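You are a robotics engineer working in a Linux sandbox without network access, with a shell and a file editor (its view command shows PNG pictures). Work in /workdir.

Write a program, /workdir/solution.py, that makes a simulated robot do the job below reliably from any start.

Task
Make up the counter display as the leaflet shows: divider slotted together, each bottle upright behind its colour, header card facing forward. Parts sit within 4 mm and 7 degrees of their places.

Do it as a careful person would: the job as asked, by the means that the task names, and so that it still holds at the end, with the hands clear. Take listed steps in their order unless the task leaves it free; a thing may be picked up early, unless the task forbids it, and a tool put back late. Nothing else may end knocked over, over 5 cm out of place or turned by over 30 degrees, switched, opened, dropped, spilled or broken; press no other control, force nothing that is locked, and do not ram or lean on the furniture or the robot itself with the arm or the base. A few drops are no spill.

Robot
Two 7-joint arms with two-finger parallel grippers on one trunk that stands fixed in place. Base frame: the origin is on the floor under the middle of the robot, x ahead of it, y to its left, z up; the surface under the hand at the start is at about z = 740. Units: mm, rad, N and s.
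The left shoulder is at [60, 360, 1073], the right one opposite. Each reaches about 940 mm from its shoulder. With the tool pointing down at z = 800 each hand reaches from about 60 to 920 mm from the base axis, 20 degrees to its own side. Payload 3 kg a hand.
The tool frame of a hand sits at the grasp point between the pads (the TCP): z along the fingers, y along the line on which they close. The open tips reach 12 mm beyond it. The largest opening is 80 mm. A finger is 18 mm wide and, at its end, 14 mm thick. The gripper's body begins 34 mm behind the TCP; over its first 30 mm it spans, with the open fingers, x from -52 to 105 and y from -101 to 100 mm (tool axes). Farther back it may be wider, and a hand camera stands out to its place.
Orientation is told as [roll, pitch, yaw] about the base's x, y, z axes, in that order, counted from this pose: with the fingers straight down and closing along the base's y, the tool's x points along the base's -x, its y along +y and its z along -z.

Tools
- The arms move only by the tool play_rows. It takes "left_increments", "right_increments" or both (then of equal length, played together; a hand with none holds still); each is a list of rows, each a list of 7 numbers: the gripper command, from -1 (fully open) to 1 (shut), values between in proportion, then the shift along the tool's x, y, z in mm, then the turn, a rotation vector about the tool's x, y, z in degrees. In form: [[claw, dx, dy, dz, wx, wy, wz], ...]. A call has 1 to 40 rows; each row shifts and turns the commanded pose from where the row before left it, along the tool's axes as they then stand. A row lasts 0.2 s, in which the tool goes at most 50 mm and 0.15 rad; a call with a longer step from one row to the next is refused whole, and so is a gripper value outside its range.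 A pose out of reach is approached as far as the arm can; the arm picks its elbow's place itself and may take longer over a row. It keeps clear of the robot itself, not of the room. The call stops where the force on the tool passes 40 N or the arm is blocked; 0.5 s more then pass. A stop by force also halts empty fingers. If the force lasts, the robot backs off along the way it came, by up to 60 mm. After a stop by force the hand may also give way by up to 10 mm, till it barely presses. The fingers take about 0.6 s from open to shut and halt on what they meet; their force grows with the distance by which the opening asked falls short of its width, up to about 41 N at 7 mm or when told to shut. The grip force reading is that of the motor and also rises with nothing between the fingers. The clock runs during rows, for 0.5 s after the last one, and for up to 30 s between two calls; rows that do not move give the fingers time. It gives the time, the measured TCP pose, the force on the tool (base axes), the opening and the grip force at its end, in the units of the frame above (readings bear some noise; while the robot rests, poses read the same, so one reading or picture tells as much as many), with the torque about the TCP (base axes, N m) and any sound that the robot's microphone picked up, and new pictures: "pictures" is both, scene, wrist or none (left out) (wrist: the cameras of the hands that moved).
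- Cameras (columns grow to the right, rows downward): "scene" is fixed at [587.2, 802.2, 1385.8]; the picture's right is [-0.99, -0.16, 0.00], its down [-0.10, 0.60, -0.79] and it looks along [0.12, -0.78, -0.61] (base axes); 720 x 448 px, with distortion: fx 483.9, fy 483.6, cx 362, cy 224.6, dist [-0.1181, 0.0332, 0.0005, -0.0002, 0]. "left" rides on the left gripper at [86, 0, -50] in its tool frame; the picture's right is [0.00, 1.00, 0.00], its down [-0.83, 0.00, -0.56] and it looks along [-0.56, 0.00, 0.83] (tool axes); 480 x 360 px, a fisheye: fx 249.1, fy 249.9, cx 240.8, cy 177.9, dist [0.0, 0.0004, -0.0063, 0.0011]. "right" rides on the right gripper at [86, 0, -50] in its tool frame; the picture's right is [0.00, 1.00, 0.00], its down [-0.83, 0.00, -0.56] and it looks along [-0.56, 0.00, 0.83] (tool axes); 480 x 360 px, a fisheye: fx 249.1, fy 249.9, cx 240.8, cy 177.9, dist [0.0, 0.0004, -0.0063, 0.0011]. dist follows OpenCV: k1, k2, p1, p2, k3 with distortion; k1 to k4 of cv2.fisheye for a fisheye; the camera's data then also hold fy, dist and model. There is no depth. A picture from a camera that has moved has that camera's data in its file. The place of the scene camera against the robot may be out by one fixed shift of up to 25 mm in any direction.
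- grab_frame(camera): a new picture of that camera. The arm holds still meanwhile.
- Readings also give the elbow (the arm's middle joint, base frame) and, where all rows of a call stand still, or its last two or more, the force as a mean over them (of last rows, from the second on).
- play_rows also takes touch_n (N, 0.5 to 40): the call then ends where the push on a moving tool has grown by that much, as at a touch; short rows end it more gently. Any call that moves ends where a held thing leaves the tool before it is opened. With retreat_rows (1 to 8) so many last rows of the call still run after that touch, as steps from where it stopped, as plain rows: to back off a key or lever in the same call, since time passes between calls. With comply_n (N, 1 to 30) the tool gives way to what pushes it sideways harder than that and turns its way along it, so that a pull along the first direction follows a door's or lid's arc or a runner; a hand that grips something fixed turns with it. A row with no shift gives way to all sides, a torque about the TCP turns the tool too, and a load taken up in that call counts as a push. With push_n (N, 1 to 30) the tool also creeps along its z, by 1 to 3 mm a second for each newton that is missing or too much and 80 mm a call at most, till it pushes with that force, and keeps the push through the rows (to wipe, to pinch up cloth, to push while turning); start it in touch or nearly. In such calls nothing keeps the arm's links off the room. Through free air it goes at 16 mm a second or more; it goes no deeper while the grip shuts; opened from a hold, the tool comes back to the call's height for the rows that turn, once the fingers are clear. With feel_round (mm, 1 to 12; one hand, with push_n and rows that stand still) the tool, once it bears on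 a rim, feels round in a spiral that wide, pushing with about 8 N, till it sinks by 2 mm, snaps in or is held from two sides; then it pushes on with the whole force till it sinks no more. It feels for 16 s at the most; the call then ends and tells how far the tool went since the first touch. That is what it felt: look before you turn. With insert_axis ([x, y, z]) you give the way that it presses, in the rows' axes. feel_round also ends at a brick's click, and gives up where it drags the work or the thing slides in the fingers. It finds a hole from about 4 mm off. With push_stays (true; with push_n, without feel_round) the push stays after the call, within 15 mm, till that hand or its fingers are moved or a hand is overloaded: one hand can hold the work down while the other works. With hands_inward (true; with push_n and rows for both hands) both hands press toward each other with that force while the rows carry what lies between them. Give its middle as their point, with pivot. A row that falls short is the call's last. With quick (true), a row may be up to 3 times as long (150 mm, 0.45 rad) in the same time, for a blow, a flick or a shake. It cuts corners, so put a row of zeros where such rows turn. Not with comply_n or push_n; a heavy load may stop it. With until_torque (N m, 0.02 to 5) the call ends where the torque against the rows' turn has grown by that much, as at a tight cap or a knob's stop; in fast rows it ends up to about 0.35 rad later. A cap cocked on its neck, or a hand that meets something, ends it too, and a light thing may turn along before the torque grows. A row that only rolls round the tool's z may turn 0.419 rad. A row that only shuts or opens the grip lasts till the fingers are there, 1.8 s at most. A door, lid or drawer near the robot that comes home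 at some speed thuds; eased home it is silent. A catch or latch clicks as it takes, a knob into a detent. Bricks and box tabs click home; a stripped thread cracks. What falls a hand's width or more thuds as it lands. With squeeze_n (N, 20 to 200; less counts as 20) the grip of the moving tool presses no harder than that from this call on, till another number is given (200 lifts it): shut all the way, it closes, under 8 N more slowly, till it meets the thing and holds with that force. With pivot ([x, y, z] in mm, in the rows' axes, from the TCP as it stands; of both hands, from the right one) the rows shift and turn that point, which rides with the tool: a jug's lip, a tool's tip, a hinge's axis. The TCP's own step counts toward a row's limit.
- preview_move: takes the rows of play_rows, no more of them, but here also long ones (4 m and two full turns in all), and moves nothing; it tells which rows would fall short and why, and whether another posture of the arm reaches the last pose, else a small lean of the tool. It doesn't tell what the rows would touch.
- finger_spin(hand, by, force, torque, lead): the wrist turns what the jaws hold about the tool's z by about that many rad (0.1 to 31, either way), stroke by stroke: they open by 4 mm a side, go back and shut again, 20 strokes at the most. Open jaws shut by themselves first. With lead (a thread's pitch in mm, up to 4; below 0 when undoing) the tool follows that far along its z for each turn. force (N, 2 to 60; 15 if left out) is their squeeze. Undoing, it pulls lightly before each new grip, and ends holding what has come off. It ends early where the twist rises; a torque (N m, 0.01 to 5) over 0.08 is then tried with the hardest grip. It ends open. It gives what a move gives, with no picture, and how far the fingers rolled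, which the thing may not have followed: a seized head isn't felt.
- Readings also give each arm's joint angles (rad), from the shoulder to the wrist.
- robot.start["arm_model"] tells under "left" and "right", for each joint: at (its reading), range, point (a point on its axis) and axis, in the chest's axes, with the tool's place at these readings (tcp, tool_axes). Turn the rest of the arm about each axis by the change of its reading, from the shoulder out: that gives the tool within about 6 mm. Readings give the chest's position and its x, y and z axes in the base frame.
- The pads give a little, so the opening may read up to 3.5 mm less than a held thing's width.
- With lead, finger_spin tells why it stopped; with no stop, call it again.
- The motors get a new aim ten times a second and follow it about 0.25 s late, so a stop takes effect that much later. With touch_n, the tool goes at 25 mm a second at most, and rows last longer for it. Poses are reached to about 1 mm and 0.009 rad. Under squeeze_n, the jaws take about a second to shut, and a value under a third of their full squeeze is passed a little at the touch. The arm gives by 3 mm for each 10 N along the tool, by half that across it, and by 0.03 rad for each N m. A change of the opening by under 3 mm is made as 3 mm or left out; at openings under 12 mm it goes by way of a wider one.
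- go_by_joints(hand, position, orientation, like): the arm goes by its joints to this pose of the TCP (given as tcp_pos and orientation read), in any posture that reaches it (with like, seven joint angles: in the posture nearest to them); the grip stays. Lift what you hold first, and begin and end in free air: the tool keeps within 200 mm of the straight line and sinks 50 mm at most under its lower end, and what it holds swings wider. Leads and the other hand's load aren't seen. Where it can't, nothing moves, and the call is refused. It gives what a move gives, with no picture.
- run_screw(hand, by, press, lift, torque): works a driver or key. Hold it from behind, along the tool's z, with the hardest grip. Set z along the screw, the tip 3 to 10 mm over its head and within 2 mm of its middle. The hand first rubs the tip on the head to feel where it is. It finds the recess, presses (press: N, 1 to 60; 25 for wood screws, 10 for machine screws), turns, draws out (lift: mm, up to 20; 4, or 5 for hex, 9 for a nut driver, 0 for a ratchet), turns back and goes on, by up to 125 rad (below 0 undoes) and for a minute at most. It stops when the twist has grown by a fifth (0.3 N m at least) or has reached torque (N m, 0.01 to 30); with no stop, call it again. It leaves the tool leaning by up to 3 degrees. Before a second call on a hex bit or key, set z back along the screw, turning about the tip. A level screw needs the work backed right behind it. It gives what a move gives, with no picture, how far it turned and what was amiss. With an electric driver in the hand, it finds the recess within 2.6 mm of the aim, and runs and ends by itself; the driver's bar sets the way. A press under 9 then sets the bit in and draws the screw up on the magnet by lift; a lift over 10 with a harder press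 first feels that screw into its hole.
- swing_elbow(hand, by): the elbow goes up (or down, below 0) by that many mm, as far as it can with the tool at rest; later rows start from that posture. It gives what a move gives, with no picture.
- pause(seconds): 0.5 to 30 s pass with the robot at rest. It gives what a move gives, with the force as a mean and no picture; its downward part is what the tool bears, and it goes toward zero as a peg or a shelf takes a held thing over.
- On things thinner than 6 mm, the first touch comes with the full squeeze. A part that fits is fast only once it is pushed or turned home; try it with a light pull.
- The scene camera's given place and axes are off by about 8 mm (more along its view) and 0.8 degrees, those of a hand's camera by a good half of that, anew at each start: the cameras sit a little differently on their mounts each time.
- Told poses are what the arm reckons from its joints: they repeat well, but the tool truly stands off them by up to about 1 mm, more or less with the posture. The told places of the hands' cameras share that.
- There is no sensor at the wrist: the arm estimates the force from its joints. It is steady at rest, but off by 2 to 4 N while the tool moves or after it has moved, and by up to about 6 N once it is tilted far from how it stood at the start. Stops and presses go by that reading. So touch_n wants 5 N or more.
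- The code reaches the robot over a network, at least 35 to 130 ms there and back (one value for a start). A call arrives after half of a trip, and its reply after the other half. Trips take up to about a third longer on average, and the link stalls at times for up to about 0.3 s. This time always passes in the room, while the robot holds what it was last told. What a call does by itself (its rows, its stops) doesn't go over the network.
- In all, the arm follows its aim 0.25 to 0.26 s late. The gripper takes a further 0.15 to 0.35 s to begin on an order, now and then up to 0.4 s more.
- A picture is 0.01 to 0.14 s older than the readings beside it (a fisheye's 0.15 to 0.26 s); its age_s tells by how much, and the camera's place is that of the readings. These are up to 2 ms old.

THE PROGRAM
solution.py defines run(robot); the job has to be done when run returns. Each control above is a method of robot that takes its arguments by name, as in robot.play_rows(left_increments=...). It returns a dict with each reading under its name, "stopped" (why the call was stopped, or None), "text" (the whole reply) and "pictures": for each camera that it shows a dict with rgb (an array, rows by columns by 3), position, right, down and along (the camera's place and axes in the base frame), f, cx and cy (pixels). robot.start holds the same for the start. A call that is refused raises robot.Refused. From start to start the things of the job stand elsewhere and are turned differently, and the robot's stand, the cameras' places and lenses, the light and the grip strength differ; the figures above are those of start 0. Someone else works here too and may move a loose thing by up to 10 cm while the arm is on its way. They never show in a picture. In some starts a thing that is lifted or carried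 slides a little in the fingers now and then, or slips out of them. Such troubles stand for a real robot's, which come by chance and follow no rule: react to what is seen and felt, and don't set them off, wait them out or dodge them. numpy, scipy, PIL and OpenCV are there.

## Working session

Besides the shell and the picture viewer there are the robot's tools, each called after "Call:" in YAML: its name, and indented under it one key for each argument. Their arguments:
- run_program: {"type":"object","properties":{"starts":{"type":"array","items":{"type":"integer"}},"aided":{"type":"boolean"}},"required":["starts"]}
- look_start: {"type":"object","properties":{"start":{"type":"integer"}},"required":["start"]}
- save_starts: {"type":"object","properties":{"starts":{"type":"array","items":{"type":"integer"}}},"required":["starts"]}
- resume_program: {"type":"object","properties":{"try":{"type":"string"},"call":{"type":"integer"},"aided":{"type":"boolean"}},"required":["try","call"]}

Start 0 reads:
clock: 0.0
left_tcp_pos: [555.6, 295.4, 1041.5]
left_orientation: [0.0, -0.001, -0.002]
left_ft_force: [0.0, 0.0, 0.0]
left_torque: [0.0, 0.0, 0.0]
left_finger_gap: 79.9
left_grasp_force: 0.0
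left_joint angles: [0.072, -0.11, 0.058, 2.279, 0.007, 0.97, 0.122]
left_elbow: [107.0, 352.0, 1396.2]
right_tcp_pos: [563.9, -191.5, 1010.6]
right_orientation: [0.003, 0.0, -0.005]
right_ft_force: [0.0, 0.0, 0.0]
right_torque: [0.0, 0.0, 0.0]
right_finger_gap: 79.9
right_grasp_force: 0.1
right_joint angles: [0.244, 0.021, 0.079, 2.21, 0.002, 0.911, 0.326]
right_elbow: [144.0, -332.0, 1386.9]
chest position: [-0.2, 0.1, 1073.1]
chest axes: [[1.0, -0.0002, 0.0], [0.0002, 1.0, 0.0], [0.0, 0.0, 1.0]]
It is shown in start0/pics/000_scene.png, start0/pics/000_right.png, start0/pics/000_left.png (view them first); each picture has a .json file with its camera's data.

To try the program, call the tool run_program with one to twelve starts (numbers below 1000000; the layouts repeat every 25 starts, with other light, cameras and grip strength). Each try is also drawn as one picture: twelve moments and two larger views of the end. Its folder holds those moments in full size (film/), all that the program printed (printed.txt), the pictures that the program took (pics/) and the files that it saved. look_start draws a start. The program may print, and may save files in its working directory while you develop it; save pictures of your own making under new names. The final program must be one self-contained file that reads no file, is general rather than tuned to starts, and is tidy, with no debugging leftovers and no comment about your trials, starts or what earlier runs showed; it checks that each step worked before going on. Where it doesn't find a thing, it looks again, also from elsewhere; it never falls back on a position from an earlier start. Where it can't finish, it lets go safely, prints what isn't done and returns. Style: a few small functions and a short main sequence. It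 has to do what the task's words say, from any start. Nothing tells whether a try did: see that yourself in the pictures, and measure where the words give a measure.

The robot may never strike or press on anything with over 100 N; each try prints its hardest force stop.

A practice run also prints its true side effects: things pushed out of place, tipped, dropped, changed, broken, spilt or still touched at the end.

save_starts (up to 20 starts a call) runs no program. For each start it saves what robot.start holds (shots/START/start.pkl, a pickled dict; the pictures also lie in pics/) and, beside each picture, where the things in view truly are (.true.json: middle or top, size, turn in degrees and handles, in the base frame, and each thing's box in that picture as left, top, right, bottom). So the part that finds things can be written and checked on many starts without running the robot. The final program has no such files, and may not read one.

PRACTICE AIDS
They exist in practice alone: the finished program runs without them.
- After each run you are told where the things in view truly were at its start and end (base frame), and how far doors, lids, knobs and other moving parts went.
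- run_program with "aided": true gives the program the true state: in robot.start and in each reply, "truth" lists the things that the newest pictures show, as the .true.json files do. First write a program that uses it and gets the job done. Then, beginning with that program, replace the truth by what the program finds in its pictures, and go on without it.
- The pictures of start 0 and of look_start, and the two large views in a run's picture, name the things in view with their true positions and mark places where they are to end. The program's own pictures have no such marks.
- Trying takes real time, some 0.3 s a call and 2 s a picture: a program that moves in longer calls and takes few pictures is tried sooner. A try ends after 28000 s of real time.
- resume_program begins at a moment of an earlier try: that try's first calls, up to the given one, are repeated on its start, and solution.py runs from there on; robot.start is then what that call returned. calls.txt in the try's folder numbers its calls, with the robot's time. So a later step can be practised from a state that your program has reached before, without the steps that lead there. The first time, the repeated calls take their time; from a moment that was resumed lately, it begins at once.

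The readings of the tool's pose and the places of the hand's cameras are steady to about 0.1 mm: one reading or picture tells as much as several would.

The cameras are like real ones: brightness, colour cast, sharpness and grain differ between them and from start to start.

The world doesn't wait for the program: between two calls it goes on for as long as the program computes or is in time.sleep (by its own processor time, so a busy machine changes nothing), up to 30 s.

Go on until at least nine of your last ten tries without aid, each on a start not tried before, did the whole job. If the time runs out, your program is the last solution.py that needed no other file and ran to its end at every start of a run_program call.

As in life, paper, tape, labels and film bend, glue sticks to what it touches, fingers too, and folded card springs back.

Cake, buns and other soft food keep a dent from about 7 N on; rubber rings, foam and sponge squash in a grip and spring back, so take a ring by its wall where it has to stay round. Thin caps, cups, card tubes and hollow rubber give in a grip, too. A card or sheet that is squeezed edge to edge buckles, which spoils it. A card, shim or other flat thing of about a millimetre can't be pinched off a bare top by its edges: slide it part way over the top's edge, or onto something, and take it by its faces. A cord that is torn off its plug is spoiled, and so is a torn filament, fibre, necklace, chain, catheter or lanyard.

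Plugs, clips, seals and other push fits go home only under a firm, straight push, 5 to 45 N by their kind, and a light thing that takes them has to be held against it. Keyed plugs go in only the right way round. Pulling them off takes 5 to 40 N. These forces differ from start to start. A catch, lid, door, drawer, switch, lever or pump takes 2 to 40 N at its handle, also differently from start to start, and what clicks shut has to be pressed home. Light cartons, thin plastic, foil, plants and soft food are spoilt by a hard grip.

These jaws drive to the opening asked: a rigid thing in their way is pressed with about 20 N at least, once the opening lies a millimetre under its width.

```bash
cd /workdir && ls -laR . | head -50 && cat start0/pics/*.json && nproc && python3 -c "import cv2, scipy, numpy; print(cv2.__version__, scipy.__version__, numpy.__version__)"
```

```text
.:
total 16
drwxr-xr-x  4 agent agent 4096 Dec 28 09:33 .
drwxr-xr-x 22 root  root  4096 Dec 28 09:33 ..
drwxr-xr-x  2 agent agent 4096 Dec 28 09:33 pics
drwxr-xr-x  3 agent agent 4096 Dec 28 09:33 start0

./pics:
total 8
drwxr-xr-x 2 agent agent 4096 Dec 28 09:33 .
drwxr-xr-x 4 agent agent 4096 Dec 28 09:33 ..

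./start0:
total 12
drwxr-xr-x 3 agent agent 4096 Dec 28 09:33 .
drwxr-xr-x 4 agent agent 4096 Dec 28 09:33 ..
drwxr-xr-x 2 agent agent 4096 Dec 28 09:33 pics

./start0/pics:
total 1060
drwxr-xr-x 2 agent agent   4096 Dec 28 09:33 .
drwxr-xr-x 3 agent agent   4096 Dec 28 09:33 ..
-rw-r--r-- 1 agent agent    265 Jan  1  1970 000_left.json
-rw-r--r-- 1 agent agent 254110 Jan  1  1970 000_left.png
-rw-r--r-- 1 agent agent    264 Jan  1  1970 000_right.json
-rw-r--r-- 1 agent agent 277579 Jan  1  1970 000_right.png
-rw-r--r-- 1 agent agent    275 Jan  1  1970 000_scene.json
-rw-r--r-- 1 agent agent 527868 Jan  1  1970 000_scene.png
{"position": [470.3, 295.9, 1092.4], "right": [0.0017, 1.0, -0.0001], "down": [0.826, -0.0014, 0.5636], "along": [0.5636, -0.0011, -0.826], "f": 249.1, "cx": 240.8, "cy": 177.9, "fy": 249.9, "dist": [0.0, 0.0004, -0.0063, 0.0011], "model": "fisheye", "age_s": 0.17}{"position": [476.4, -190.7, 1061.3], "right": [0.0048, 1.0, 0.003], "down": [0.8271, -0.0056, 0.562], "along": [0.562, -0.0002, -0.8271], "f": 249.1, "cx": 240.8, "cy": 177.9, "fy": 249.9, "dist": [0.0, 0.0004, -0.0063, 0.0011], "model": "fisheye", "age_s": 0.17}{"position": [587.2, 802.2, 1385.8], "right": [-0.9876, -0.1567, 0.0], "down": [-0.0958, 0.6037, -0.7914], "along": [0.124, -0.7816, -0.6113], "f": 483.9, "cx": 362.0, "cy": 224.6, "fy": 483.6, "dist": [-0.1181, 0.0332, 0.0005, -0.0002, 0], "model": "radial", "age_s": 0.029}2
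4.12.0 1.16.1 2.3.5
```

View /workdir/start0/pics/000_scene.png

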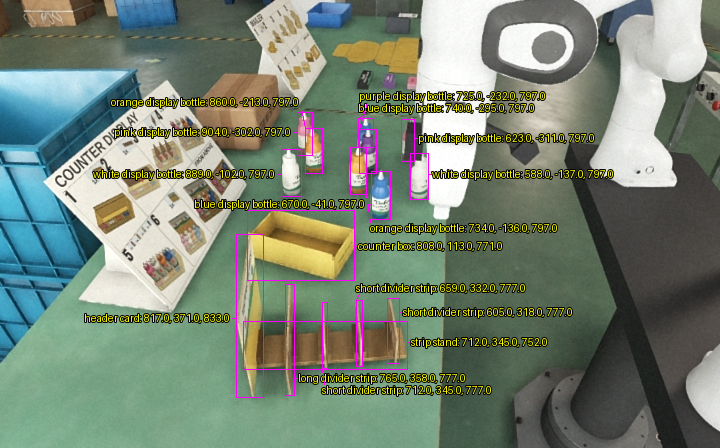

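View /workdir/start0/pics/000_right.png

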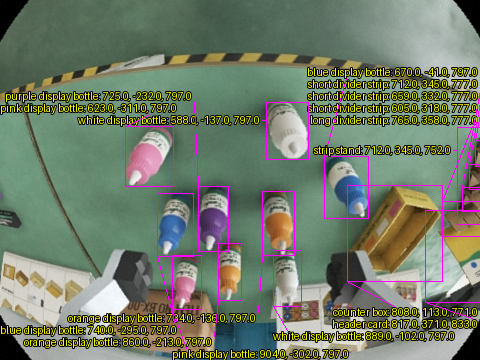

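View /workdir/start0/pics/000_left.png

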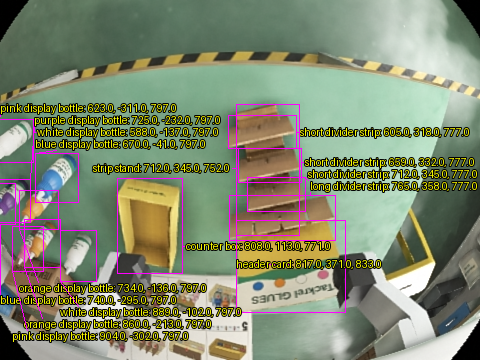

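Call:
save_starts:
  starts: [0,1,2,3,4,5,6,7,8,9,10,11,12]

```text
shots/0: start.pkl, pics/000_scene.true.json, pics/000_right.true.json, pics/000_left.true.json
shots/1: start.pkl, pics/000_scene.true.json, pics/000_right.true.json, pics/000_left.true.json
shots/2: start.pkl, pics/000_scene.true.json, pics/000_right.true.json, pics/000_left.true.json
shots/3: start.pkl, pics/000_scene.true.json, pics/000_right.true.json, pics/000_left.true.json
shots/4: start.pkl, pics/000_scene.true.json, pics/000_right.true.json, pics/000_left.true.json
shots/5: start.pkl, pics/000_scene.true.json, pics/000_right.true.json, pics/000_left.true.json
shots/6: start.pkl, pics/000_scene.true.json, pics/000_right.true.json, pics/000_left.true.json
shots/7: start.pkl, pics/000_scene.true.json, pics/000_right.true.json, pics/000_left.true.json
shots/8: start.pkl, pics/000_scene.true.json, pics/000_right.true.json, pics/000_left.true.json
shots/9: start.pkl, pics/000_scene.true.json, pics/000_right.true.json, pics/000_left.true.json
shots/10: start.pkl, pics/000_scene.true.json, pics/000_right.true.json, pics/000_left.true.json
shots/11: start.pkl, pics/000_scene.true.json, pics/000_right.true.json, pics/000_left.true.json
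shots/12: start.pkl, pics/000_scene.true.json, pics/000_right.true.json, pics/000_left.true.json
```

Call:
look_start:
  start: 1

```text
clock: 0.0
left_tcp_pos: [592.7, 288.4, 1086.7]
left_orientation: [0.0, 0.0, -0.002]
left_ft_force: [0.0, 0.0, 0.0]
left_torque: [0.0, 0.0, 0.0]
left_finger_gap: 80.1
left_grasp_force: 0.0
left_joint angles: [0.086, -0.042, 0.047, 2.077, 0.002, 1.107, 0.131]
left_elbow: [128.9, 350.0, 1392.1]
right_tcp_pos: [615.4, -285.1, 1001.9]
right_orientation: [0.0, 0.0, 0.0]
right_ft_force: [0.0, 0.0, 0.0]
right_torque: [0.0, 0.0, 0.0]
right_finger_gap: 80.1
right_grasp_force: 0.1
right_joint angles: [0.098, 0.113, 0.038, 2.114, -0.005, 0.915, 0.138]
right_elbow: [177.0, -346.0, 1378.0]
chest position: [-0.0, -0.1, 1072.9]
chest axes: [[1.0, -0.0002, 0.0], [0.0002, 1.0, 0.0], [0.0, 0.0, 1.0]]
pictures: runs/002_start1/pics/000_scene.png, runs/002_start1/pics/000_right.png, runs/002_start1/pics/000_left.png
```

Call:
save_starts:
  starts: [13,14,15,16,17,18,19,20,21,22,23,24]

```text
shots/13: start.pkl, pics/000_scene.true.json, pics/000_right.true.json, pics/000_left.true.json
shots/14: start.pkl, pics/000_scene.true.json, pics/000_right.true.json, pics/000_left.true.json
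shots/15: start.pkl, pics/000_scene.true.json, pics/000_right.true.json, pics/000_left.true.json
shots/16: start.pkl, pics/000_scene.true.json, pics/000_right.true.json, pics/000_left.true.json
shots/17: start.pkl, pics/000_scene.true.json, pics/000_right.true.json, pics/000_left.true.json
shots/18: start.pkl, pics/000_scene.true.json, pics/000_right.true.json, pics/000_left.true.json
shots/19: start.pkl, pics/000_scene.true.json, pics/000_right.true.json, pics/000_left.true.json
shots/20: start.pkl, pics/000_scene.true.json, pics/000_right.true.json, pics/000_left.true.json
shots/21: start.pkl, pics/000_scene.true.json, pics/000_right.true.json, pics/000_left.true.json
shots/22: start.pkl, pics/000_scene.true.json, pics/000_right.true.json, pics/000_left.true.json
shots/23: start.pkl, pics/000_scene.true.json, pics/000_right.true.json, pics/000_left.true.json
shots/24: start.pkl, pics/000_scene.true.json, pics/000_right.true.json, pics/000_left.true.json
```

```bash
cd /workdir && ls -R shots/0 && cat shots/0/pics/000_scene.true.json; echo; python3 -c "
import pickle
d=pickle.load(open('shots/0/start.pkl','rb'))
for k,v in d.items():
    if k=='pictures':
        for c,p in v.items():
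            print(c,{a:(b if a!='rgb' else b.shape) for a,b in p.items()})
    else: print(k,repr(v))
"
```

```text
shots/0:
pics
start.pkl

shots/0/pics:
000_left.json
000_left.png
000_left.true.json
000_right.json
000_right.png
000_right.true.json
000_scene.json
000_scene.png
000_scene.true.json
{"time_s": 0.0, "things": [{"name": "counter box", "centre": [808.0, 113.0, 771.0], "size": [185.0, 101.0, 62.0], "yaw": -12.0, "tilt": 0, "foot_top_z": [740.0, 802.0], "box": [247, 210, 354, 280]}, {"name": "long divider strip", "centre": [765.0, 358.0, 777.0], "size": [177.0, 3.0, 58.0], "yaw": -76.0, "tilt": 0, "foot_top_z": [748.0, 806.0], "box": [285, 284, 294, 395]}, {"name": "short divider strip", "centre": [605.0, 318.0, 777.0], "size": [86.0, 3.0, 58.0], "yaw": -76.0, "tilt": 0, "foot_top_z": [748.0, 806.0], "box": [387, 298, 399, 363]}, {"name": "short divider strip", "centre": [659.0, 332.0, 777.0], "size": [86.0, 3.0, 58.0], "yaw": -76.0, "tilt": 0, "foot_top_z": [748.0, 806.0], "box": [356, 300, 362, 366]}, {"name": "short divider strip", "centre": [712.0, 345.0, 777.0], "size": [86.0, 3.0, 58.0], "yaw": -76.0, "tilt": 0, "foot_top_z": [748.0, 806.0], "box": [322, 302, 327, 368]}, {"name": "header card", "centre": [817.0, 371.0, 833.0], "size": [177.0, 3.0, 170.0], "yaw": -76.0, "tilt": 1, "foot_top_z": [748.0, 918.0], "box": [236, 234, 263, 397]}, {"name": "blue display bottle", "centre": [670.0, -41.0, 797.0], "size": [40.0, 40.0, 114.0], "yaw": -144.0, "tilt": 0, "foot_top_z": [740.0, 854.0], "box": [371, 171, 390, 219]}, {"name": "white display bottle", "centre": [588.0, -137.0, 797.0], "size": [40.0, 40.0, 114.0], "yaw": -75.0, "tilt": 0, "foot_top_z": [740.0, 854.0], "box": [410, 153, 428, 199]}, {"name": "pink display bottle", "centre": [623.0, -311.0, 797.0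], "size": [40.0, 40.0, 114.0], "yaw": -90.0, "tilt": 0, "foot_top_z": [740.0, 854.0], "box": [401, 119, 414, 161]}, {"name": "orange display bottle", "centre": [734.0, -136.0, 797.0], "size": [40.0, 40.0, 114.0], "yaw": -116.0, "tilt": 0, "foot_top_z": [740.0, 854.0], "box": [350, 147, 366, 194]}, {"name": "blue display bottle", "centre": [740.0, -295.0, 797.0], "size": [40.0, 40.0, 114.0], "yaw": -93.0, "tilt": 0, "foot_top_z": [740.0, 854.0], "box": [358, 118, 373, 147]}, {"name": "white display bottle", "centre": [889.0, -102.0, 797.0], "size": [40.0, 40.0, 114.0], "yaw": -61.0, "tilt": 0, "foot_top_z": [740.0, 854.0], "box": [281, 149, 301, 196]}, {"name": "orange display bottle", "centre": [860.0, -213.0, 797.0], "size": [40.0, 40.0, 114.0], "yaw": -103.0, "tilt": 0, "foot_top_z": [740.0, 854.0], "box": [305, 128, 322, 173]}, {"name": "pink display bottle", "centre": [904.0, -302.0, 797.0], "size": [40.0, 40.0, 114.0], "yaw": -80.0, "tilt": 0, "foot_top_z": [740.0, 854.0], "box": [297, 112, 312, 155]}, {"name": "purple display bottle", "centre": [725.0, -232.0, 797.0], "size": [40.0, 40.0, 114.0], "yaw": -67.0, "tilt": 0, "foot_top_z": [740.0, 854.0], "box": [359, 129, 376, 173]}, {"name": "strip stand", "centre": [712.0, 345.0, 752.0], "size": [60.0, 260.0, 24.0], "yaw": -76.0, "tilt": 0, "foot_top_z": [740.0, 764.0], "box": [243, 321, 407, 369]}]}
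stopped None
text 'clock: 0.0\nleft_tcp_pos: [555.6, 295.4, 1041.5]\nleft_orientation: [0.0, -0.001, -0.002]\nleft_ft_force: [0.0, 0.0, 0.0]\nleft_torque: [0.0, 0.0, 0.0]\nleft_finger_gap: 79.9\nleft_grasp_force: 0.0\nleft_joint angles: [0.072, -0.11, 0.058, 2.279, 0.007, 0.97, 0.122]\nleft_elbow: [107.0, 352.0, 1396.2]\nright_tcp_pos: [563.9, -191.5, 1010.6]\nright_orientation: [0.003, 0.0, -0.005]\nright_ft_force: [0.0, 0.0, 0.0]\nright_torque: [0.0, 0.0, 0.0]\nright_finger_gap: 79.9\nright_grasp_force: 0.1\nright_joint angles: [0.244, 0.021, 0.079, 2.21, 0.002, 0.911, 0.326]\nright_elbow: [144.0, -332.0, 1386.9]\nchest position: [-0.2, 0.1, 1073.1]\nchest axes: [[1.0, -0.0002, 0.0], [0.0002, 1.0, 0.0], [0.0, 0.0, 1.0]]'
clock 0.0
left_tcp_pos [555.6, 295.4, 1041.5]
left_orientation [0.0, -0.001, -0.002]
left_ft_force [0.0, 0.0, 0.0]
left_torque [0.0, 0.0, 0.0]
left_finger_gap 79.9
left_grasp_force 0.0
left_joint angles [0.072, -0.11, 0.058, 2.279, 0.007, 0.97, 0.122]
left_elbow [107.0, 352.0, 1396.2]
right_tcp_pos [563.9, -191.5, 1010.6]
right_orientation [0.003, 0.0, -0.005]
right_ft_force [0.0, 0.0, 0.0]
right_torque [0.0, 0.0, 0.0]
right_finger_gap 79.9
right_grasp_force 0.1
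right_joint angles [0.244, 0.021, 0.079, 2.21, 0.002, 0.911, 0.326]
right_elbow [144.0, -332.0, 1386.9]
chest position [-0.2, 0.1, 1073.1]
chest axes [[1.0, -0.0002, 0.0], [0.0002, 1.0, 0.0], [0.0, 0.0, 1.0]]
scene {'position': array([ 587.2,  802.2, 1385.8]), 'right': array([-0.9876, -0.1567,  0.    ]), 'down': array([-0.0958,  0.6037, -0.7914]), 'along': array([ 0.124 , -0.7816, -0.6113]), 'f': 483.9, 'cx': 362.0, 'cy': 224.6, 'fy': 483.6, 'dist': array([-0.1181,  0.0332,  0.0005, -0.0002,  0.    ]), 'model': 'radial', 'age_s': 0.029, 'rgb': (448, 720, 3)}
right {'position': array([ 476.4, -190.7, 1061.3]), 'right': array([0.0048, 1.    , 0.003 ]), 'down': array([ 0.8271, -0.0056,  0.562 ]), 'along': array([ 5.620e-01, -2.000e-04, -8.271e-01]), 'f': 249.1, 'cx': 240.8, 'cy': 177.9, 'fy': 249.9, 'dist': array([ 0.    ,  0.0004, -0.0063,  0.0011]), 'model': 'fisheye', 'age_s': 0.17, 'rgb': (360, 480, 3)}
left {'position': array([ 470.3,  295.9, 1092.4]), 'right': array([ 1.7e-03,  1.0e+00, -1.0e-04]), 'down': array([ 0.826 , -0.0014,  0.5636]), 'along': array([ 0.5636, -0.0011, -0.826 ]), 'f': 249.1, 'cx': 240.8, 'cy': 177.9, 'fy': 249.9, 'dist': array([ 0.    ,  0.0004, -0.0063,  0.0011]), 'model': 'fisheye', 'age_s': 0.17, 'rgb': (360, 480, 3)}
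arm_model {'left': {'at': [0.07173, -0.11048, 0.05725, 2.27853, 0.00716, 0.97093, 0.12252], 'range': [[-2.86234, 2.86234], [-1.72788, 1.72788], [-2.86234, 2.86234], [0.10472, 3.03687], [-2.86234, 2.86234], [-0.57596, 3.12414], [-3.64774, 2.07694]], 'point': [[60.0, 360.0, 0.0], [60.0, 360.0, 0.0], [25.3, 362.5, 314.1], [106.6, 351.9, 323.2], [467.6, 306.2, 175.3], [467.6, 306.2, 175.3], [555.2, 295.3, 68.5]], 'axis': [[0.0, 0.0, -1.0], [0.0717, 0.9974, 0.0], [0.1099, -0.0079, -0.9939], [0.1282, 0.9917, 0.0063], [-0.8204, 0.1025, 0.5626], [0.1242, 0.9923, 0.0003], [-0.0025, 0.0, 1.0]], 'slides': [False, False, False, False, False, False, False], 'tcp': [555.4, 295.3, -31.5], 'tool_axes': [[-1.0, 0.0019, -0.0025], [0.0019, 1.0, 0.0], [0.0025, 0.0, -1.0]]}, 'right': {'at': [0.244, 0.02025, 0.07854, 2.20924, 0.0014, 0.91071, 0.32655], 'range': [[-2.86234, 2.86234], [-1.72788, 1.72788], [-2.86234, 2.86234], [0.10472, 3.03687], [-2.86234, 2.86234], [-0.57596, 3.12414], [-3.64774, 2.07694]], 'point': [[60.0, -360.0, 0.0], [60.0, -360.0, 0.0], [66.2, -358.4, 315.9], [144.5, -332.3, 314.3], [480.3, -219.8, 144.5], [480.3, -219.8, 144.5], [563.8, -191.7, 37.6]], 'axis': [[0.0, 0.0, 1.0], [-0.2416, 0.9704, 0.0], [0.0197, 0.0049, 0.9998], [-0.3169, 0.9485, 0.0016], [0.7497, 0.2515, -0.6121], [-0.3161, 0.9487, 0.0027], [0.0004, 0.003, -1.0]], 'slides': [False, False, False, False, False, False, False], 'tcp': [563.9, -191.4, -62.4], 'tool_axes': [[-1.0, 0.005, -0.0004], [0.005, 1.0, 0.003], [0.0004, 0.003, -1.0]]}}
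```

View /workdir/runs/002_start1/pics/000_scene.png

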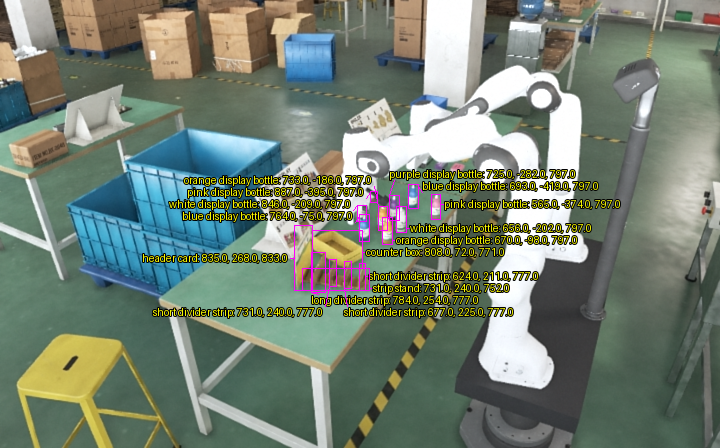

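```bash
cd /workdir && cat > summ.py <<'E'
import json,pickle,numpy as np
for s in range(25):
    T={}
    for c in ['scene','left','right']:
        for t in json.load(open(f'shots/{s}/pics/000_{c}.true.json'))['things']:
            T[(t['name'],tuple(t['centre']))]=t
    d=pickle.load(open(f'shots/{s}/start.pkl','rb'))
    print('---',s,d['left_tcp_pos'],d['right_tcp_pos'],d['chest position'],d['pictures']['scene']['position'],d['pictures']['scene']['rgb'].shape,d['pictures']['left']['rgb'].shape,d['pictures']['left']['f'],d['pictures']['left']['model'])
    b=[]
    for k,t in T.items():
        if 'bottle' in t['name']: b.append(f"{t['name'].split()[0]}({t['centre'][0]:.0f},{t['centre'][1]:.0f})"); sz=t['size']
        elif 'short' not in t['name']: print('  ',t['name'],t['centre'],t['size'],t['yaw'],t['tilt'])
    print('  ',sum('short' in k[0] for k in T),[t['size'] for k,t in T.items() if 'short' in k[0]][0],len(b),sz,' '.join(b))
E
python3 summ.py
```

```text
--- 0 [555.6, 295.4, 1041.5] [563.9, -191.5, 1010.6] [-0.2, 0.1, 1073.1] [ 587.2  802.2 1385.8] (448, 720, 3) (360, 480, 3) 249.1 fisheye
   counter box [808.0, 113.0, 771.0] [185.0, 101.0, 62.0] -12.0 0
   long divider strip [765.0, 358.0, 777.0] [177.0, 3.0, 58.0] -76.0 0
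   header card [817.0, 371.0, 833.0] [177.0, 3.0, 170.0] -76.0 1
   strip stand [712.0, 345.0, 752.0] [60.0, 260.0, 24.0] -76.0 0
   3 [86.0, 3.0, 58.0] 9 [40.0, 40.0, 114.0] blue(670,-41) white(588,-137) pink(623,-311) orange(734,-136) blue(740,-295) white(889,-102) orange(860,-213) pink(904,-302) purple(725,-232)
--- 1 [592.7, 288.4, 1086.7] [615.4, -285.1, 1001.9] [-0.0, -0.1, 1072.9] [-141.6 1613.6 1942.9] (448, 720, 3) (360, 480, 3) 249.1 fisheye
   counter box [808.0, 72.0, 771.0] [185.0, 101.0, 62.0] -19.0 0
   long divider strip [784.0, 254.0, 777.0] [177.0, 3.0, 58.0] -75.0 0
   header card [835.0, 268.0, 833.0] [177.0, 3.0, 170.0] -75.0 1
   strip stand [731.0, 240.0, 752.0] [60.0, 260.0, 24.0] -75.0 0
   3 [86.0, 3.0, 58.0] 9 [40.0, 40.0, 114.0] blue(764,-75) white(656,-202) pink(565,-374) orange(670,-98) blue(693,-419) white(846,-209) orange(733,-186) pink(887,-395) purple(725,-282)
--- 2 [588.6, 129.5, 1077.9] [482.2, -326.6, 996.1] [-0.0, 0.0, 1073.1] [ 527.3 -615.5 1626.5] (448, 720, 3) (360, 480, 3) 249.1 fisheye
   counter box [770.0, -114.0, 771.0] [185.0, 101.0, 62.0] 15.0 0
   long divider strip [820.0, 210.0, 777.0] [177.0, 3.0, 58.0] -85.0 0
   header card [873.0, 214.0, 833.0] [177.0, 3.0, 170.0] -85.0 1
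   strip stand [765.0, 205.0, 752.0] [60.0, 260.0, 24.0] -85.0 0
   3 [86.0, 3.0, 58.0] 9 [40.0, 40.0, 114.0] blue(752,-237) white(598,-310) pink(599,-452) orange(601,-182) blue(679,-465) white(825,-241) orange(746,-302) pink(777,-476) purple(725,-382)
--- 3 [467.9, 249.2, 1010.8] [539.7, -236.4, 1070.5] [0.1, 0.0, 1073.0] [ 263.1 -706.  1357.6] (448, 720, 3) (360, 480, 3) 249.1 fisheye
   counter box [620.0, 122.0, 771.0] [185.0, 101.0, 62.0] 101.0 0
   long divider strip [747.0, 333.0, 777.0] [177.0, 3.0, 58.0] -87.0 0
   header card [800.0, 336.0, 833.0] [177.0, 3.0, 170.0] -87.0 1
   strip stand [692.0, 330.0, 752.0] [60.0, 260.0, 24.0] -87.0 0
   3 [86.0, 3.0, 58.0] 9 [40.0, 40.0, 114.0] blue(496,-132) white(488,-215) pink(509,-339) orange(639,-82) blue(575,-327) white(720,-70) orange(715,-258) pink(774,-321) purple(575,-232)
--- 4 [576.7, 183.4, 1079.0] [560.7, -323.7, 1074.9] [0.0, -0.1, 1073.2] [ 102.4  589.1 1446.6] (448, 720, 3) (360, 480, 3) 249.1 fisheye
   counter box [605.0, -41.0, 771.0] [185.0, 101.0, 62.0] 46.0 0
   long divider strip [543.0, 309.0, 777.0] [177.0, 3.0, 58.0] -69.0 0
   header card [593.0, 329.0, 833.0] [177.0, 3.0, 170.0] -69.0 1
   strip stand [492.0, 289.0, 752.0] [60.0, 260.0, 24.0] -69.0 0
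   3 [86.0, 3.0, 58.0] 9 [40.0, 40.0, 114.0] blue(461,-109) white(429,-226) pink(421,-295) orange(500,-200) blue(501,-402) white(620,-204) orange(679,-297) pink(666,-390) purple(525,-282)
--- 5 [418.5, 578.2, 1054.9] [564.2, -406.6, 1065.8] [-0.0, -0.0, 1073.0] [ 201.6  470.3 1749. ] (448, 720, 3) (360, 480, 3) 249.1 fisheye
   counter box [770.0, -122.0, 771.0] [185.0, 101.0, 62.0] -17.0 0
   long divider strip [790.0, 183.0, 777.0] [177.0, 3.0, 58.0] -75.0 0
   header card [842.0, 197.0, 833.0] [177.0, 3.0, 170.0] -75.0 1
   3 [86.0, 3.0, 58.0] 9 [40.0, 40.0, 114.0] blue(616,-237) white(586,-332) pink(603,-412) orange(698,-289) blue(700,-502) white(839,-297) orange(927,-315) pink(815,-509) purple(725,-382)
--- 6 [553.0, 275.3, 1091.8] [498.9, -271.0, 1068.9] [0.0, -0.0, 1073.0] [ 521.8 -681.5 1373.9] (448, 720, 3) (360, 480, 3) 249.1 fisheye
   counter box [744.0, 64.0, 771.0] [185.0, 101.0, 62.0] 131.0 0
   long divider strip [806.0, 312.0, 777.0] [177.0, 3.0, 58.0] -60.0 0
   header card [852.0, 339.0, 833.0] [177.0, 3.0, 170.0] -60.0 1
   strip stand [758.0, 285.0, 752.0] [60.0, 260.0, 24.0] -60.0 0
   3 [86.0, 3.0, 58.0] 9 [40.0, 40.0, 114.0] blue(674,-144) white(660,-220) pink(671,-306) orange(772,-109) blue(776,-359) white(886,-90) orange(894,-226) pink(920,-333) purple(775,-232)
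--- 7 [607.6, 333.4, 1043.6] [516.7, -188.5, 1049.5] [0.2, 0.1, 1073.1] [ 492.9  823.  1396.1] (448, 720, 3) (360, 480, 3) 249.1 fisheye
   counter box [758.0, 187.0, 771.0] [185.0, 101.0, 62.0] 167.0 0
   long divider strip [673.0, 416.0, 777.0] [177.0, 3.0, 58.0] -88.0 0
   header card [726.0, 418.0, 833.0] [177.0, 3.0, 170.0] -88.0 1
   strip stand [618.0, 414.0, 752.0] [60.0, 260.0, 24.0] -88.0 0
   3 [86.0, 3.0, 58.0] 9 [40.0, 40.0, 114.0] blue(553,0) white(536,-116) pink(548,-302) orange(647,-67) blue(519,-219) white(754,-60) orange(845,-174) pink(798,-277) purple(625,-182)
--- 8 [626.9, 164.8, 1008.7] [547.4, -286.5, 991.8] [-0.1, -0.0, 1073.0] [ 417.7  200.  1747.1] (448, 720, 3) (360, 480, 3) 249.1 fisheye
   counter box [522.0, 23.0, 771.0] [185.0, 101.0, 62.0] 145.0 0
   long divider strip [649.0, 275.0, 777.0] [177.0, 3.0, 58.0] -74.0 0
   header card [700.0, 289.0, 833.0] [177.0, 3.0, 170.0] -74.0 1
   strip stand [596.0, 260.0, 752.0] [60.0, 260.0, 24.0] -74.0 0
   3 [86.0, 3.0, 58.0] 9 [40.0, 40.0, 114.0] blue(414,-168) white(453,-287) pink(373,-352) orange(518,-128) blue(514,-358) white(683,-127) orange(724,-208) pink(628,-278) purple(525,-282)
--- 9 [629.9, 302.6, 1045.9] [611.7, -182.3, 1050.0] [-0.1, -0.0, 1073.1] [ 255.4 1397.3 1788.5] (448, 720, 3) (360, 480, 3) 249.1 fisheye
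   counter box [760.0, 134.0, 771.0] [185.0, 101.0, 62.0] 174.0 0
   long divider strip [875.0, 406.0, 777.0] [177.0, 3.0, 58.0] -120.0 0
   header card [921.0, 379.0, 833.0] [177.0, 3.0, 170.0] -120.0 1
   strip stand [827.0, 434.0, 752.0] [60.0, 260.0, 24.0] -120.0 0
   3 [86.0, 3.0, 58.0] 9 [40.0, 40.0, 114.0] blue(633,16) white(637,-173) pink(646,-308) orange(665,-83) blue(725,-249) white(804,-37) orange(824,-164) pink(938,-160) purple(725,-182)
--- 10 [578.8, 276.2, 1073.0] [507.9, -184.9, 1010.4] [0.1, 0.0, 1073.1] [ 509.6 -684.1 1438.3] (448, 720, 3) (360, 480, 3) 249.1 fisheye
   counter box [651.0, 32.0, 771.0] [185.0, 101.0, 62.0] -119.0 0
   long divider strip [771.0, 247.0, 777.0] [177.0, 3.0, 58.0] -112.0 0
   header card [821.0, 228.0, 833.0] [177.0, 3.0, 170.0] -112.0 1
   strip stand [720.0, 268.0, 752.0] [60.0, 260.0, 24.0] -112.0 0
   3 [86.0, 3.0, 58.0] 9 [40.0, 40.0, 114.0] blue(678,-131) white(582,-272) pink(550,-392) orange(601,-204) blue(655,-401) white(877,-82) orange(837,-189) pink(743,-256) purple(675,-282)
--- 11 [596.1, 353.7, 1010.6] [626.1, -202.8, 1021.1] [0.2, -0.0, 1073.0] [ 225.  -128.7 2085.3] (448, 720, 3) (360, 480, 3) 249.1 fisheye
   counter box [629.0, 162.0, 771.0] [185.0, 101.0, 62.0] -16.0 0
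   long divider strip [794.0, 375.0, 777.0] [177.0, 3.0, 58.0] -62.0 0
   header card [842.0, 400.0, 833.0] [177.0, 3.0, 170.0] -62.0 1
   strip stand [746.0, 350.0, 752.0] [60.0, 260.0, 24.0] -62.0 0
   3 [86.0, 3.0, 58.0] 9 [40.0, 40.0, 114.0] blue(559,-157) white(569,-248) pink(563,-334) orange(758,-68) blue(677,-344) white(673,-38) orange(798,-151) pink(858,-257) purple(675,-232)
--- 12 [582.1, 152.0, 1052.1] [590.6, -271.8, 1027.5] [0.1, 0.0, 1073.1] [ 244.8  845.6 1663. ] (448, 720, 3) (360, 480, 3) 249.1 fisheye
   counter box [693.0, -20.0, 771.0] [185.0, 101.0, 62.0] 176.0 0
   long divider strip [709.0, 255.0, 777.0] [177.0, 3.0, 58.0] -111.0 0
   header card [759.0, 236.0, 833.0] [177.0, 3.0, 170.0] -111.0 1
   strip stand [658.0, 274.0, 752.0] [60.0, 260.0, 24.0] -111.0 0
   3 [86.0, 3.0, 58.0] 9 [40.0, 40.0, 114.0] blue(553,-132) white(464,-262) pink(457,-451) orange(592,-233) blue(537,-440) white(763,-199) orange(776,-323) pink(666,-416) purple(575,-332)
--- 13 [595.5, 154.1, 1002.2] [596.7, -315.4, 1032.5] [-0.0, -0.0, 1073.0] [ 334.3  905.8 2087. ] (448, 720, 3) (360, 480, 3) 249.1 fisheye
   counter box [733.0, -54.0, 771.0] [185.0, 101.0, 62.0] -162.0 0
   long divider strip [866.0, 152.0, 777.0] [177.0, 3.0, 58.0] -103.0 0
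   header card [918.0, 140.0, 833.0] [177.0, 3.0, 170.0] -103.0 1
   strip stand [812.0, 164.0, 752.0] [60.0, 260.0, 24.0] -103.0 0
   3 [86.0, 3.0, 58.0] 9 [40.0, 40.0, 114.0] blue(731,-198) white(649,-393) pink(583,-437) orange(630,-284) blue(700,-456) white(801,-243) orange(816,-344) pink(817,-453) purple(725,-382)
--- 14 [486.0, 187.6, 1000.5] [540.4, -332.8, 1020.1] [0.0, 0.0, 1073.1] [  280.4 -1107.8  1538. ] (448, 720, 3) (360, 480, 3) 249.1 fisheye
   counter box [631.0, 3.0, 771.0] [185.0, 101.0, 62.0] -16.0 0
   long divider strip [796.0, 160.0, 777.0] [177.0, 3.0, 58.0] -100.0 0
   header card [848.0, 150.0, 833.0] [177.0, 3.0, 170.0] -100.0 1
   strip stand [741.0, 169.0, 752.0] [60.0, 260.0, 24.0] -100.0 0
   3 [86.0, 3.0, 58.0] 9 [40.0, 40.0, 114.0] blue(529,-192) white(607,-243) pink(604,-486) orange(766,-147) blue(566,-335) white(808,-244) orange(743,-292) pink(814,-422) purple(675,-332)
--- 15 [575.5, 206.1, 1062.7] [319.1, -690.1, 1017.3] [-0.0, 0.2, 1072.7] [ 268.1 -831.6 1618.7] (448, 720, 3) (360, 480, 3) 249.1 fisheye
   counter box [606.0, -11.0, 771.0] [185.0, 101.0, 62.0] -138.0 0
   long divider strip [769.0, 160.0, 777.0] [177.0, 3.0, 58.0] -99.0 0
   header card [821.0, 152.0, 833.0] [177.0, 3.0, 170.0] -99.0 1
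   strip stand [714.0, 169.0, 752.0] [60.0, 260.0, 24.0] -99.0 0
   3 [86.0, 3.0, 58.0] 8 [40.0, 40.0, 114.0] blue(591,-266) white(600,-389) pink(522,-358) orange(771,-181) blue(590,-474) white(704,-173) orange(823,-336) pink(818,-484)
--- 16 [590.4, 174.4, 1034.5] [315.9, -692.8, 1018.8] [0.0, 0.1, 1072.6] [ 217.2 -949.2 1470.8] (448, 720, 3) (360, 480, 3) 249.1 fisheye
   counter box [669.0, -39.0, 771.0] [185.0, 101.0, 62.0] -93.0 0
   long divider strip [796.0, 205.0, 777.0] [177.0, 3.0, 58.0] -121.0 0
   header card [842.0, 178.0, 833.0] [177.0, 3.0, 170.0] -121.0 1
   strip stand [749.0, 233.0, 752.0] [60.0, 260.0, 24.0] -121.0 0
   3 [86.0, 3.0, 58.0] 8 [40.0, 40.0, 114.0] blue(703,-223) white(606,-370) pink(615,-471) orange(658,-294) blue(695,-479) white(853,-218) orange(808,-367) pink(796,-498)
--- 17 [498.6, 168.4, 1002.0] [530.4, -291.9, 1016.8] [-0.0, 0.0, 1072.9] [ 616.6 -717.8 1423.4] (448, 720, 3) (360, 480, 3) 249.1 fisheye
   counter box [667.0, -54.0, 771.0] [185.0, 101.0, 62.0] 157.0 0
   long divider strip [762.0, 183.0, 777.0] [177.0, 3.0, 58.0] -100.0 0
   header card [814.0, 174.0, 833.0] [177.0, 3.0, 170.0] -100.0 1
   strip stand [707.0, 192.0, 752.0] [60.0, 260.0, 24.0] -100.0 0
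   3 [86.0, 3.0, 58.0] 9 [40.0, 40.0, 114.0] blue(585,-187) white(585,-302) pink(646,-407) orange(702,-185) blue(652,-274) white(820,-113) orange(818,-197) pink(842,-325) purple(725,-282)
--- 18 [542.7, 158.1, 1055.7] [510.4, -300.4, 999.5] [-0.1, 0.1, 1072.9] [ 558.9 -804.7 1429.1] (448, 720, 3) (360, 480, 3) 249.1 fisheye
   counter box [782.0, 11.0, 771.0] [185.0, 101.0, 62.0] -24.0 0
   long divider strip [836.0, 267.0, 777.0] [177.0, 3.0, 58.0] -82.0 0
   header card [889.0, 274.0, 833.0] [177.0, 3.0, 170.0] -82.0 1
   strip stand [782.0, 260.0, 752.0] [60.0, 260.0, 24.0] -82.0 0
   3 [86.0, 3.0, 58.0] 9 [40.0, 40.0, 114.0] blue(620,-146) white(598,-327) pink(759,-483) orange(809,-131) blue(609,-411) white(914,-121) orange(849,-275) pink(929,-372) purple(725,-332)
--- 19 [660.9, 128.5, 999.8] [312.2, -696.1, 1012.9] [0.0, 0.0, 1073.1] [ 466.6 -822.9 1709.9] (448, 720, 3) (360, 480, 3) 249.1 fisheye
   counter box [779.0, -81.0, 771.0] [185.0, 101.0, 62.0] 48.0 0
   long divider strip [750.0, 144.0, 777.0] [177.0, 3.0, 58.0] -86.0 0
   header card [803.0, 148.0, 833.0] [177.0, 3.0, 170.0] -86.0 1
   strip stand [695.0, 140.0, 752.0] [60.0, 260.0, 24.0] -86.0 0
   3 [86.0, 3.0, 58.0] 8 [40.0, 40.0, 114.0] blue(637,-163) white(552,-368) pink(558,-469) orange(632,-262) blue(669,-529) white(777,-243) orange(749,-315) pink(794,-429)
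--- 20 [651.5, 151.3, 1039.0] [514.6, -307.1, 1088.7] [0.1, 0.1, 1072.8] [  -61.5 -1310.7  1794.6] (448, 720, 3) (360, 480, 3) 249.1 fisheye
   counter box [692.0, -89.0, 771.0] [185.0, 101.0, 62.0] -105.0 0
   long divider strip [724.0, 258.0, 777.0] [177.0, 3.0, 58.0] -65.0 0
   header card [773.0, 280.0, 833.0] [177.0, 3.0, 170.0] -65.0 1
   strip stand [674.0, 235.0, 752.0] [60.0, 260.0, 24.0] -65.0 0
   3 [86.0, 3.0, 58.0] 9 [40.0, 40.0, 114.0] blue(528,-254) white(561,-337) pink(489,-401) orange(621,-268) blue(620,-401) white(766,-250) orange(784,-315) pink(762,-446) purple(625,-332)
--- 21 [473.9, 214.3, 1019.7] [531.2, -243.4, 1066.0] [0.1, -0.0, 1073.0] [ 423.   575.4 1560.1] (448, 720, 3) (360, 480, 3) 249.1 fisheye
   counter box [608.0, 54.0, 771.0] [185.0, 101.0, 62.0] 175.0 0
   long divider strip [769.0, 326.0, 777.0] [177.0, 3.0, 58.0] -105.0 0
   header card [821.0, 312.0, 833.0] [177.0, 3.0, 170.0] -105.0 1
   strip stand [716.0, 340.0, 752.0] [60.0, 260.0, 24.0] -105.0 0
   3 [86.0, 3.0, 58.0] 9 [40.0, 40.0, 114.0] blue(629,-108) white(493,-184) pink(550,-408) orange(727,-63) blue(650,-414) white(670,-183) orange(819,-257) pink(702,-327) purple(625,-282)
--- 22 [591.7, 268.3, 1015.1] [607.9, -231.3, 1080.3] [0.1, -0.1, 1072.9] [ 270.3  831.3 1103.3] (448, 720, 3) (360, 480, 3) 249.1 fisheye
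   counter box [690.0, 91.0, 771.0] [185.0, 101.0, 62.0] 95.0 0
   long divider strip [635.0, 319.0, 777.0] [177.0, 3.0, 58.0] -89.0 0
   header card [689.0, 320.0, 833.0] [177.0, 3.0, 170.0] -89.0 1
   strip stand [580.0, 318.0, 752.0] [60.0, 260.0, 24.0] -89.0 0
   3 [86.0, 3.0, 58.0] 9 [40.0, 40.0, 114.0] blue(497,-98) white(481,-187) pink(555,-316) orange(569,-88) blue(553,-241) white(637,-209) orange(782,-274) pink(727,-406) purple(625,-282)
--- 23 [514.8, 162.2, 1094.3] [350.7, -663.1, 1007.4] [-0.0, 0.1, 1073.0] [ 363.8 -819.4 1635.9] (448, 720, 3) (360, 480, 3) 249.1 fisheye
   counter box [671.0, 78.0, 771.0] [185.0, 101.0, 62.0] -82.0 0
   long divider strip [781.0, 248.0, 777.0] [177.0, 3.0, 58.0] -89.0 0
   header card [834.0, 249.0, 833.0] [177.0, 3.0, 170.0] -89.0 1
   strip stand [726.0, 247.0, 752.0] [60.0, 260.0, 24.0] -89.0 0
   3 [86.0, 3.0, 58.0] 8 [40.0, 40.0, 114.0] blue(623,-258) white(625,-332) pink(618,-442) orange(707,-125) blue(740,-411) white(840,-184) orange(825,-258) pink(867,-325)
--- 24 [515.4, 141.3, 1097.5] [554.1, -359.9, 1010.6] [-0.2, -0.2, 1073.0] [ 425.1  141.2 1735.4] (448, 720, 3) (360, 480, 3) 249.1 fisheye
   counter box [750.0, -43.0, 771.0] [185.0, 101.0, 62.0] -140.0 0
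   long divider strip [744.0, 243.0, 777.0] [177.0, 3.0, 58.0] -105.0 0
   header card [796.0, 229.0, 833.0] [177.0, 3.0, 170.0] -105.0 1
   strip stand [691.0, 257.0, 752.0] [60.0, 260.0, 24.0] -105.0 0
   3 [86.0, 3.0, 58.0] 9 [40.0, 40.0, 114.0] blue(582,-176) white(489,-272) pink(558,-299) orange(629,-255) blue(642,-434) white(797,-258) orange(689,-345) pink(841,-370) purple(625,-332)
```

```bash
cd /workdir && mkdir -p v && python3 -c "
from PIL import Image
im=Image.open('shots/0/pics/000_scene.png').crop((40,60,460,420)).resize((1470,1260),Image.LANCZOS); im.save('v/a.png')
"
```

```text
(no output)
```

View /workdir/v/a.png

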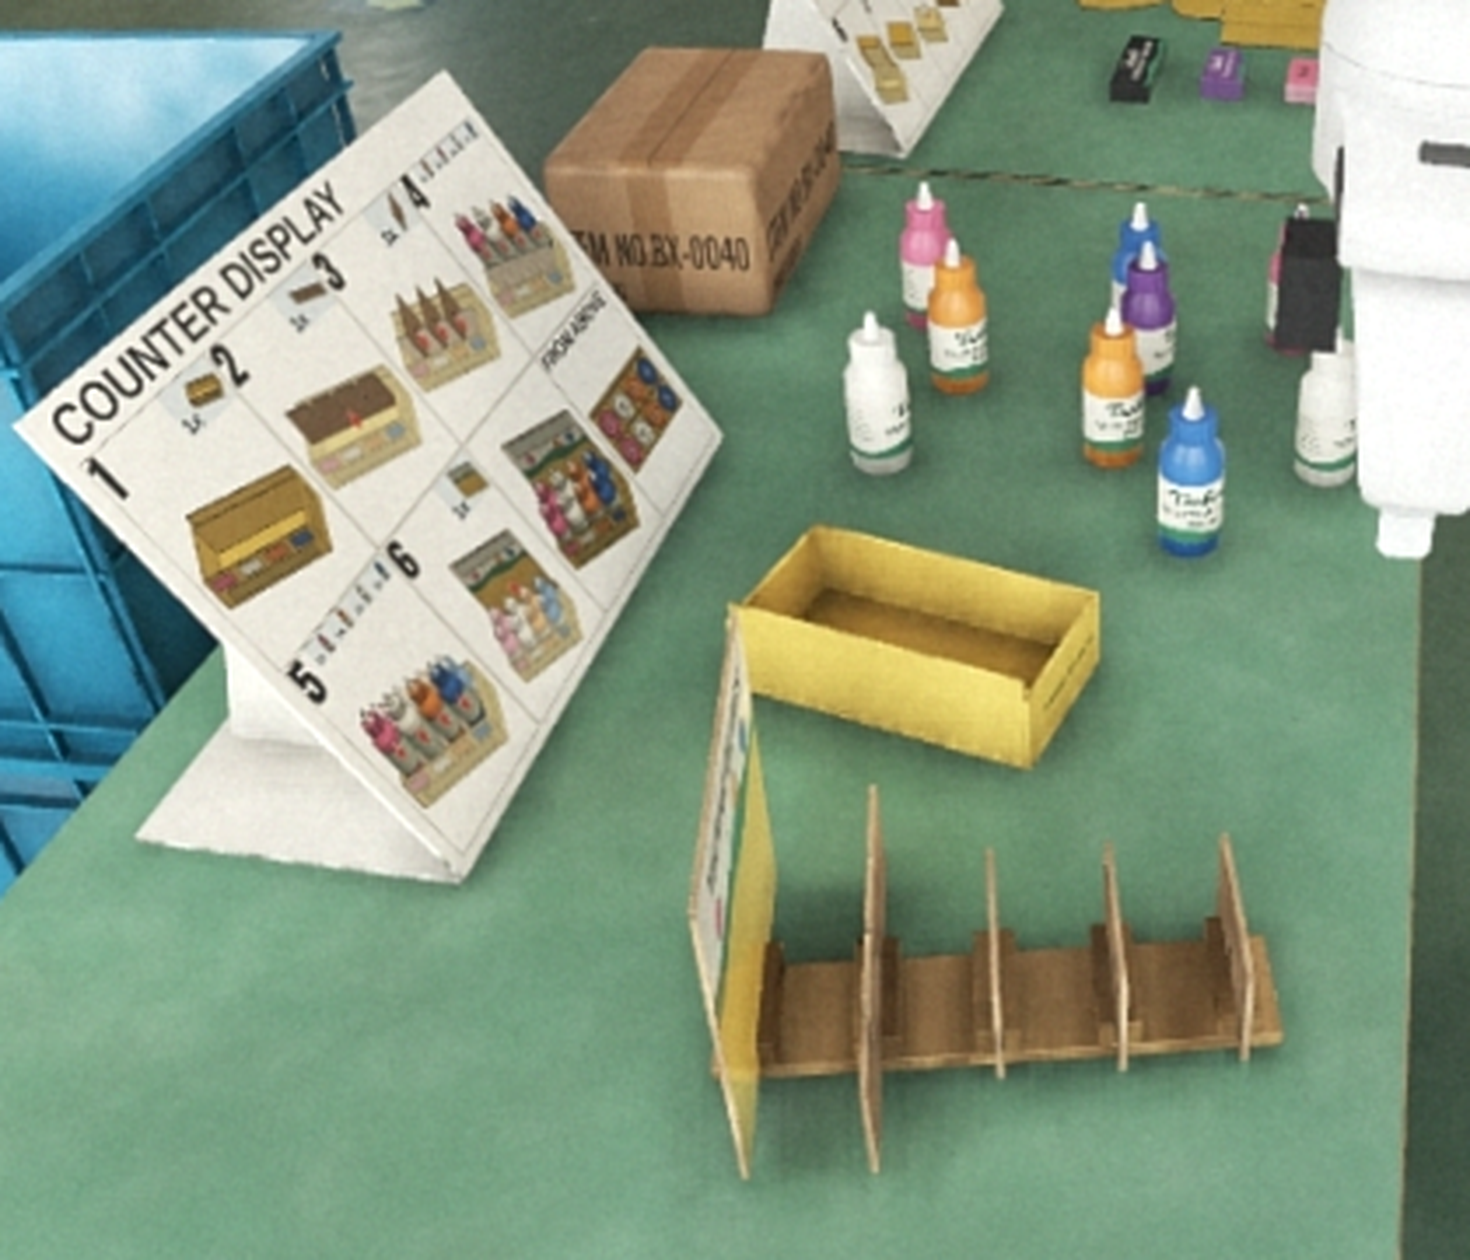

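```bash
cd /workdir && python3 -c "
from PIL import Image
for k,ss in enumerate([[2,3,4,5,6,8],[10,11,17,18,22,24]]):
    W=Image.new('RGB',(1440,448*3))
    for i,s in enumerate(ss):
        W.paste(Image.open(f'shots/{s}/pics/000_scene.png'),((i%2)*720,(i//2)*448))
    W.save(f'v/m{k}.png')
"
```

```text
(no output)
```

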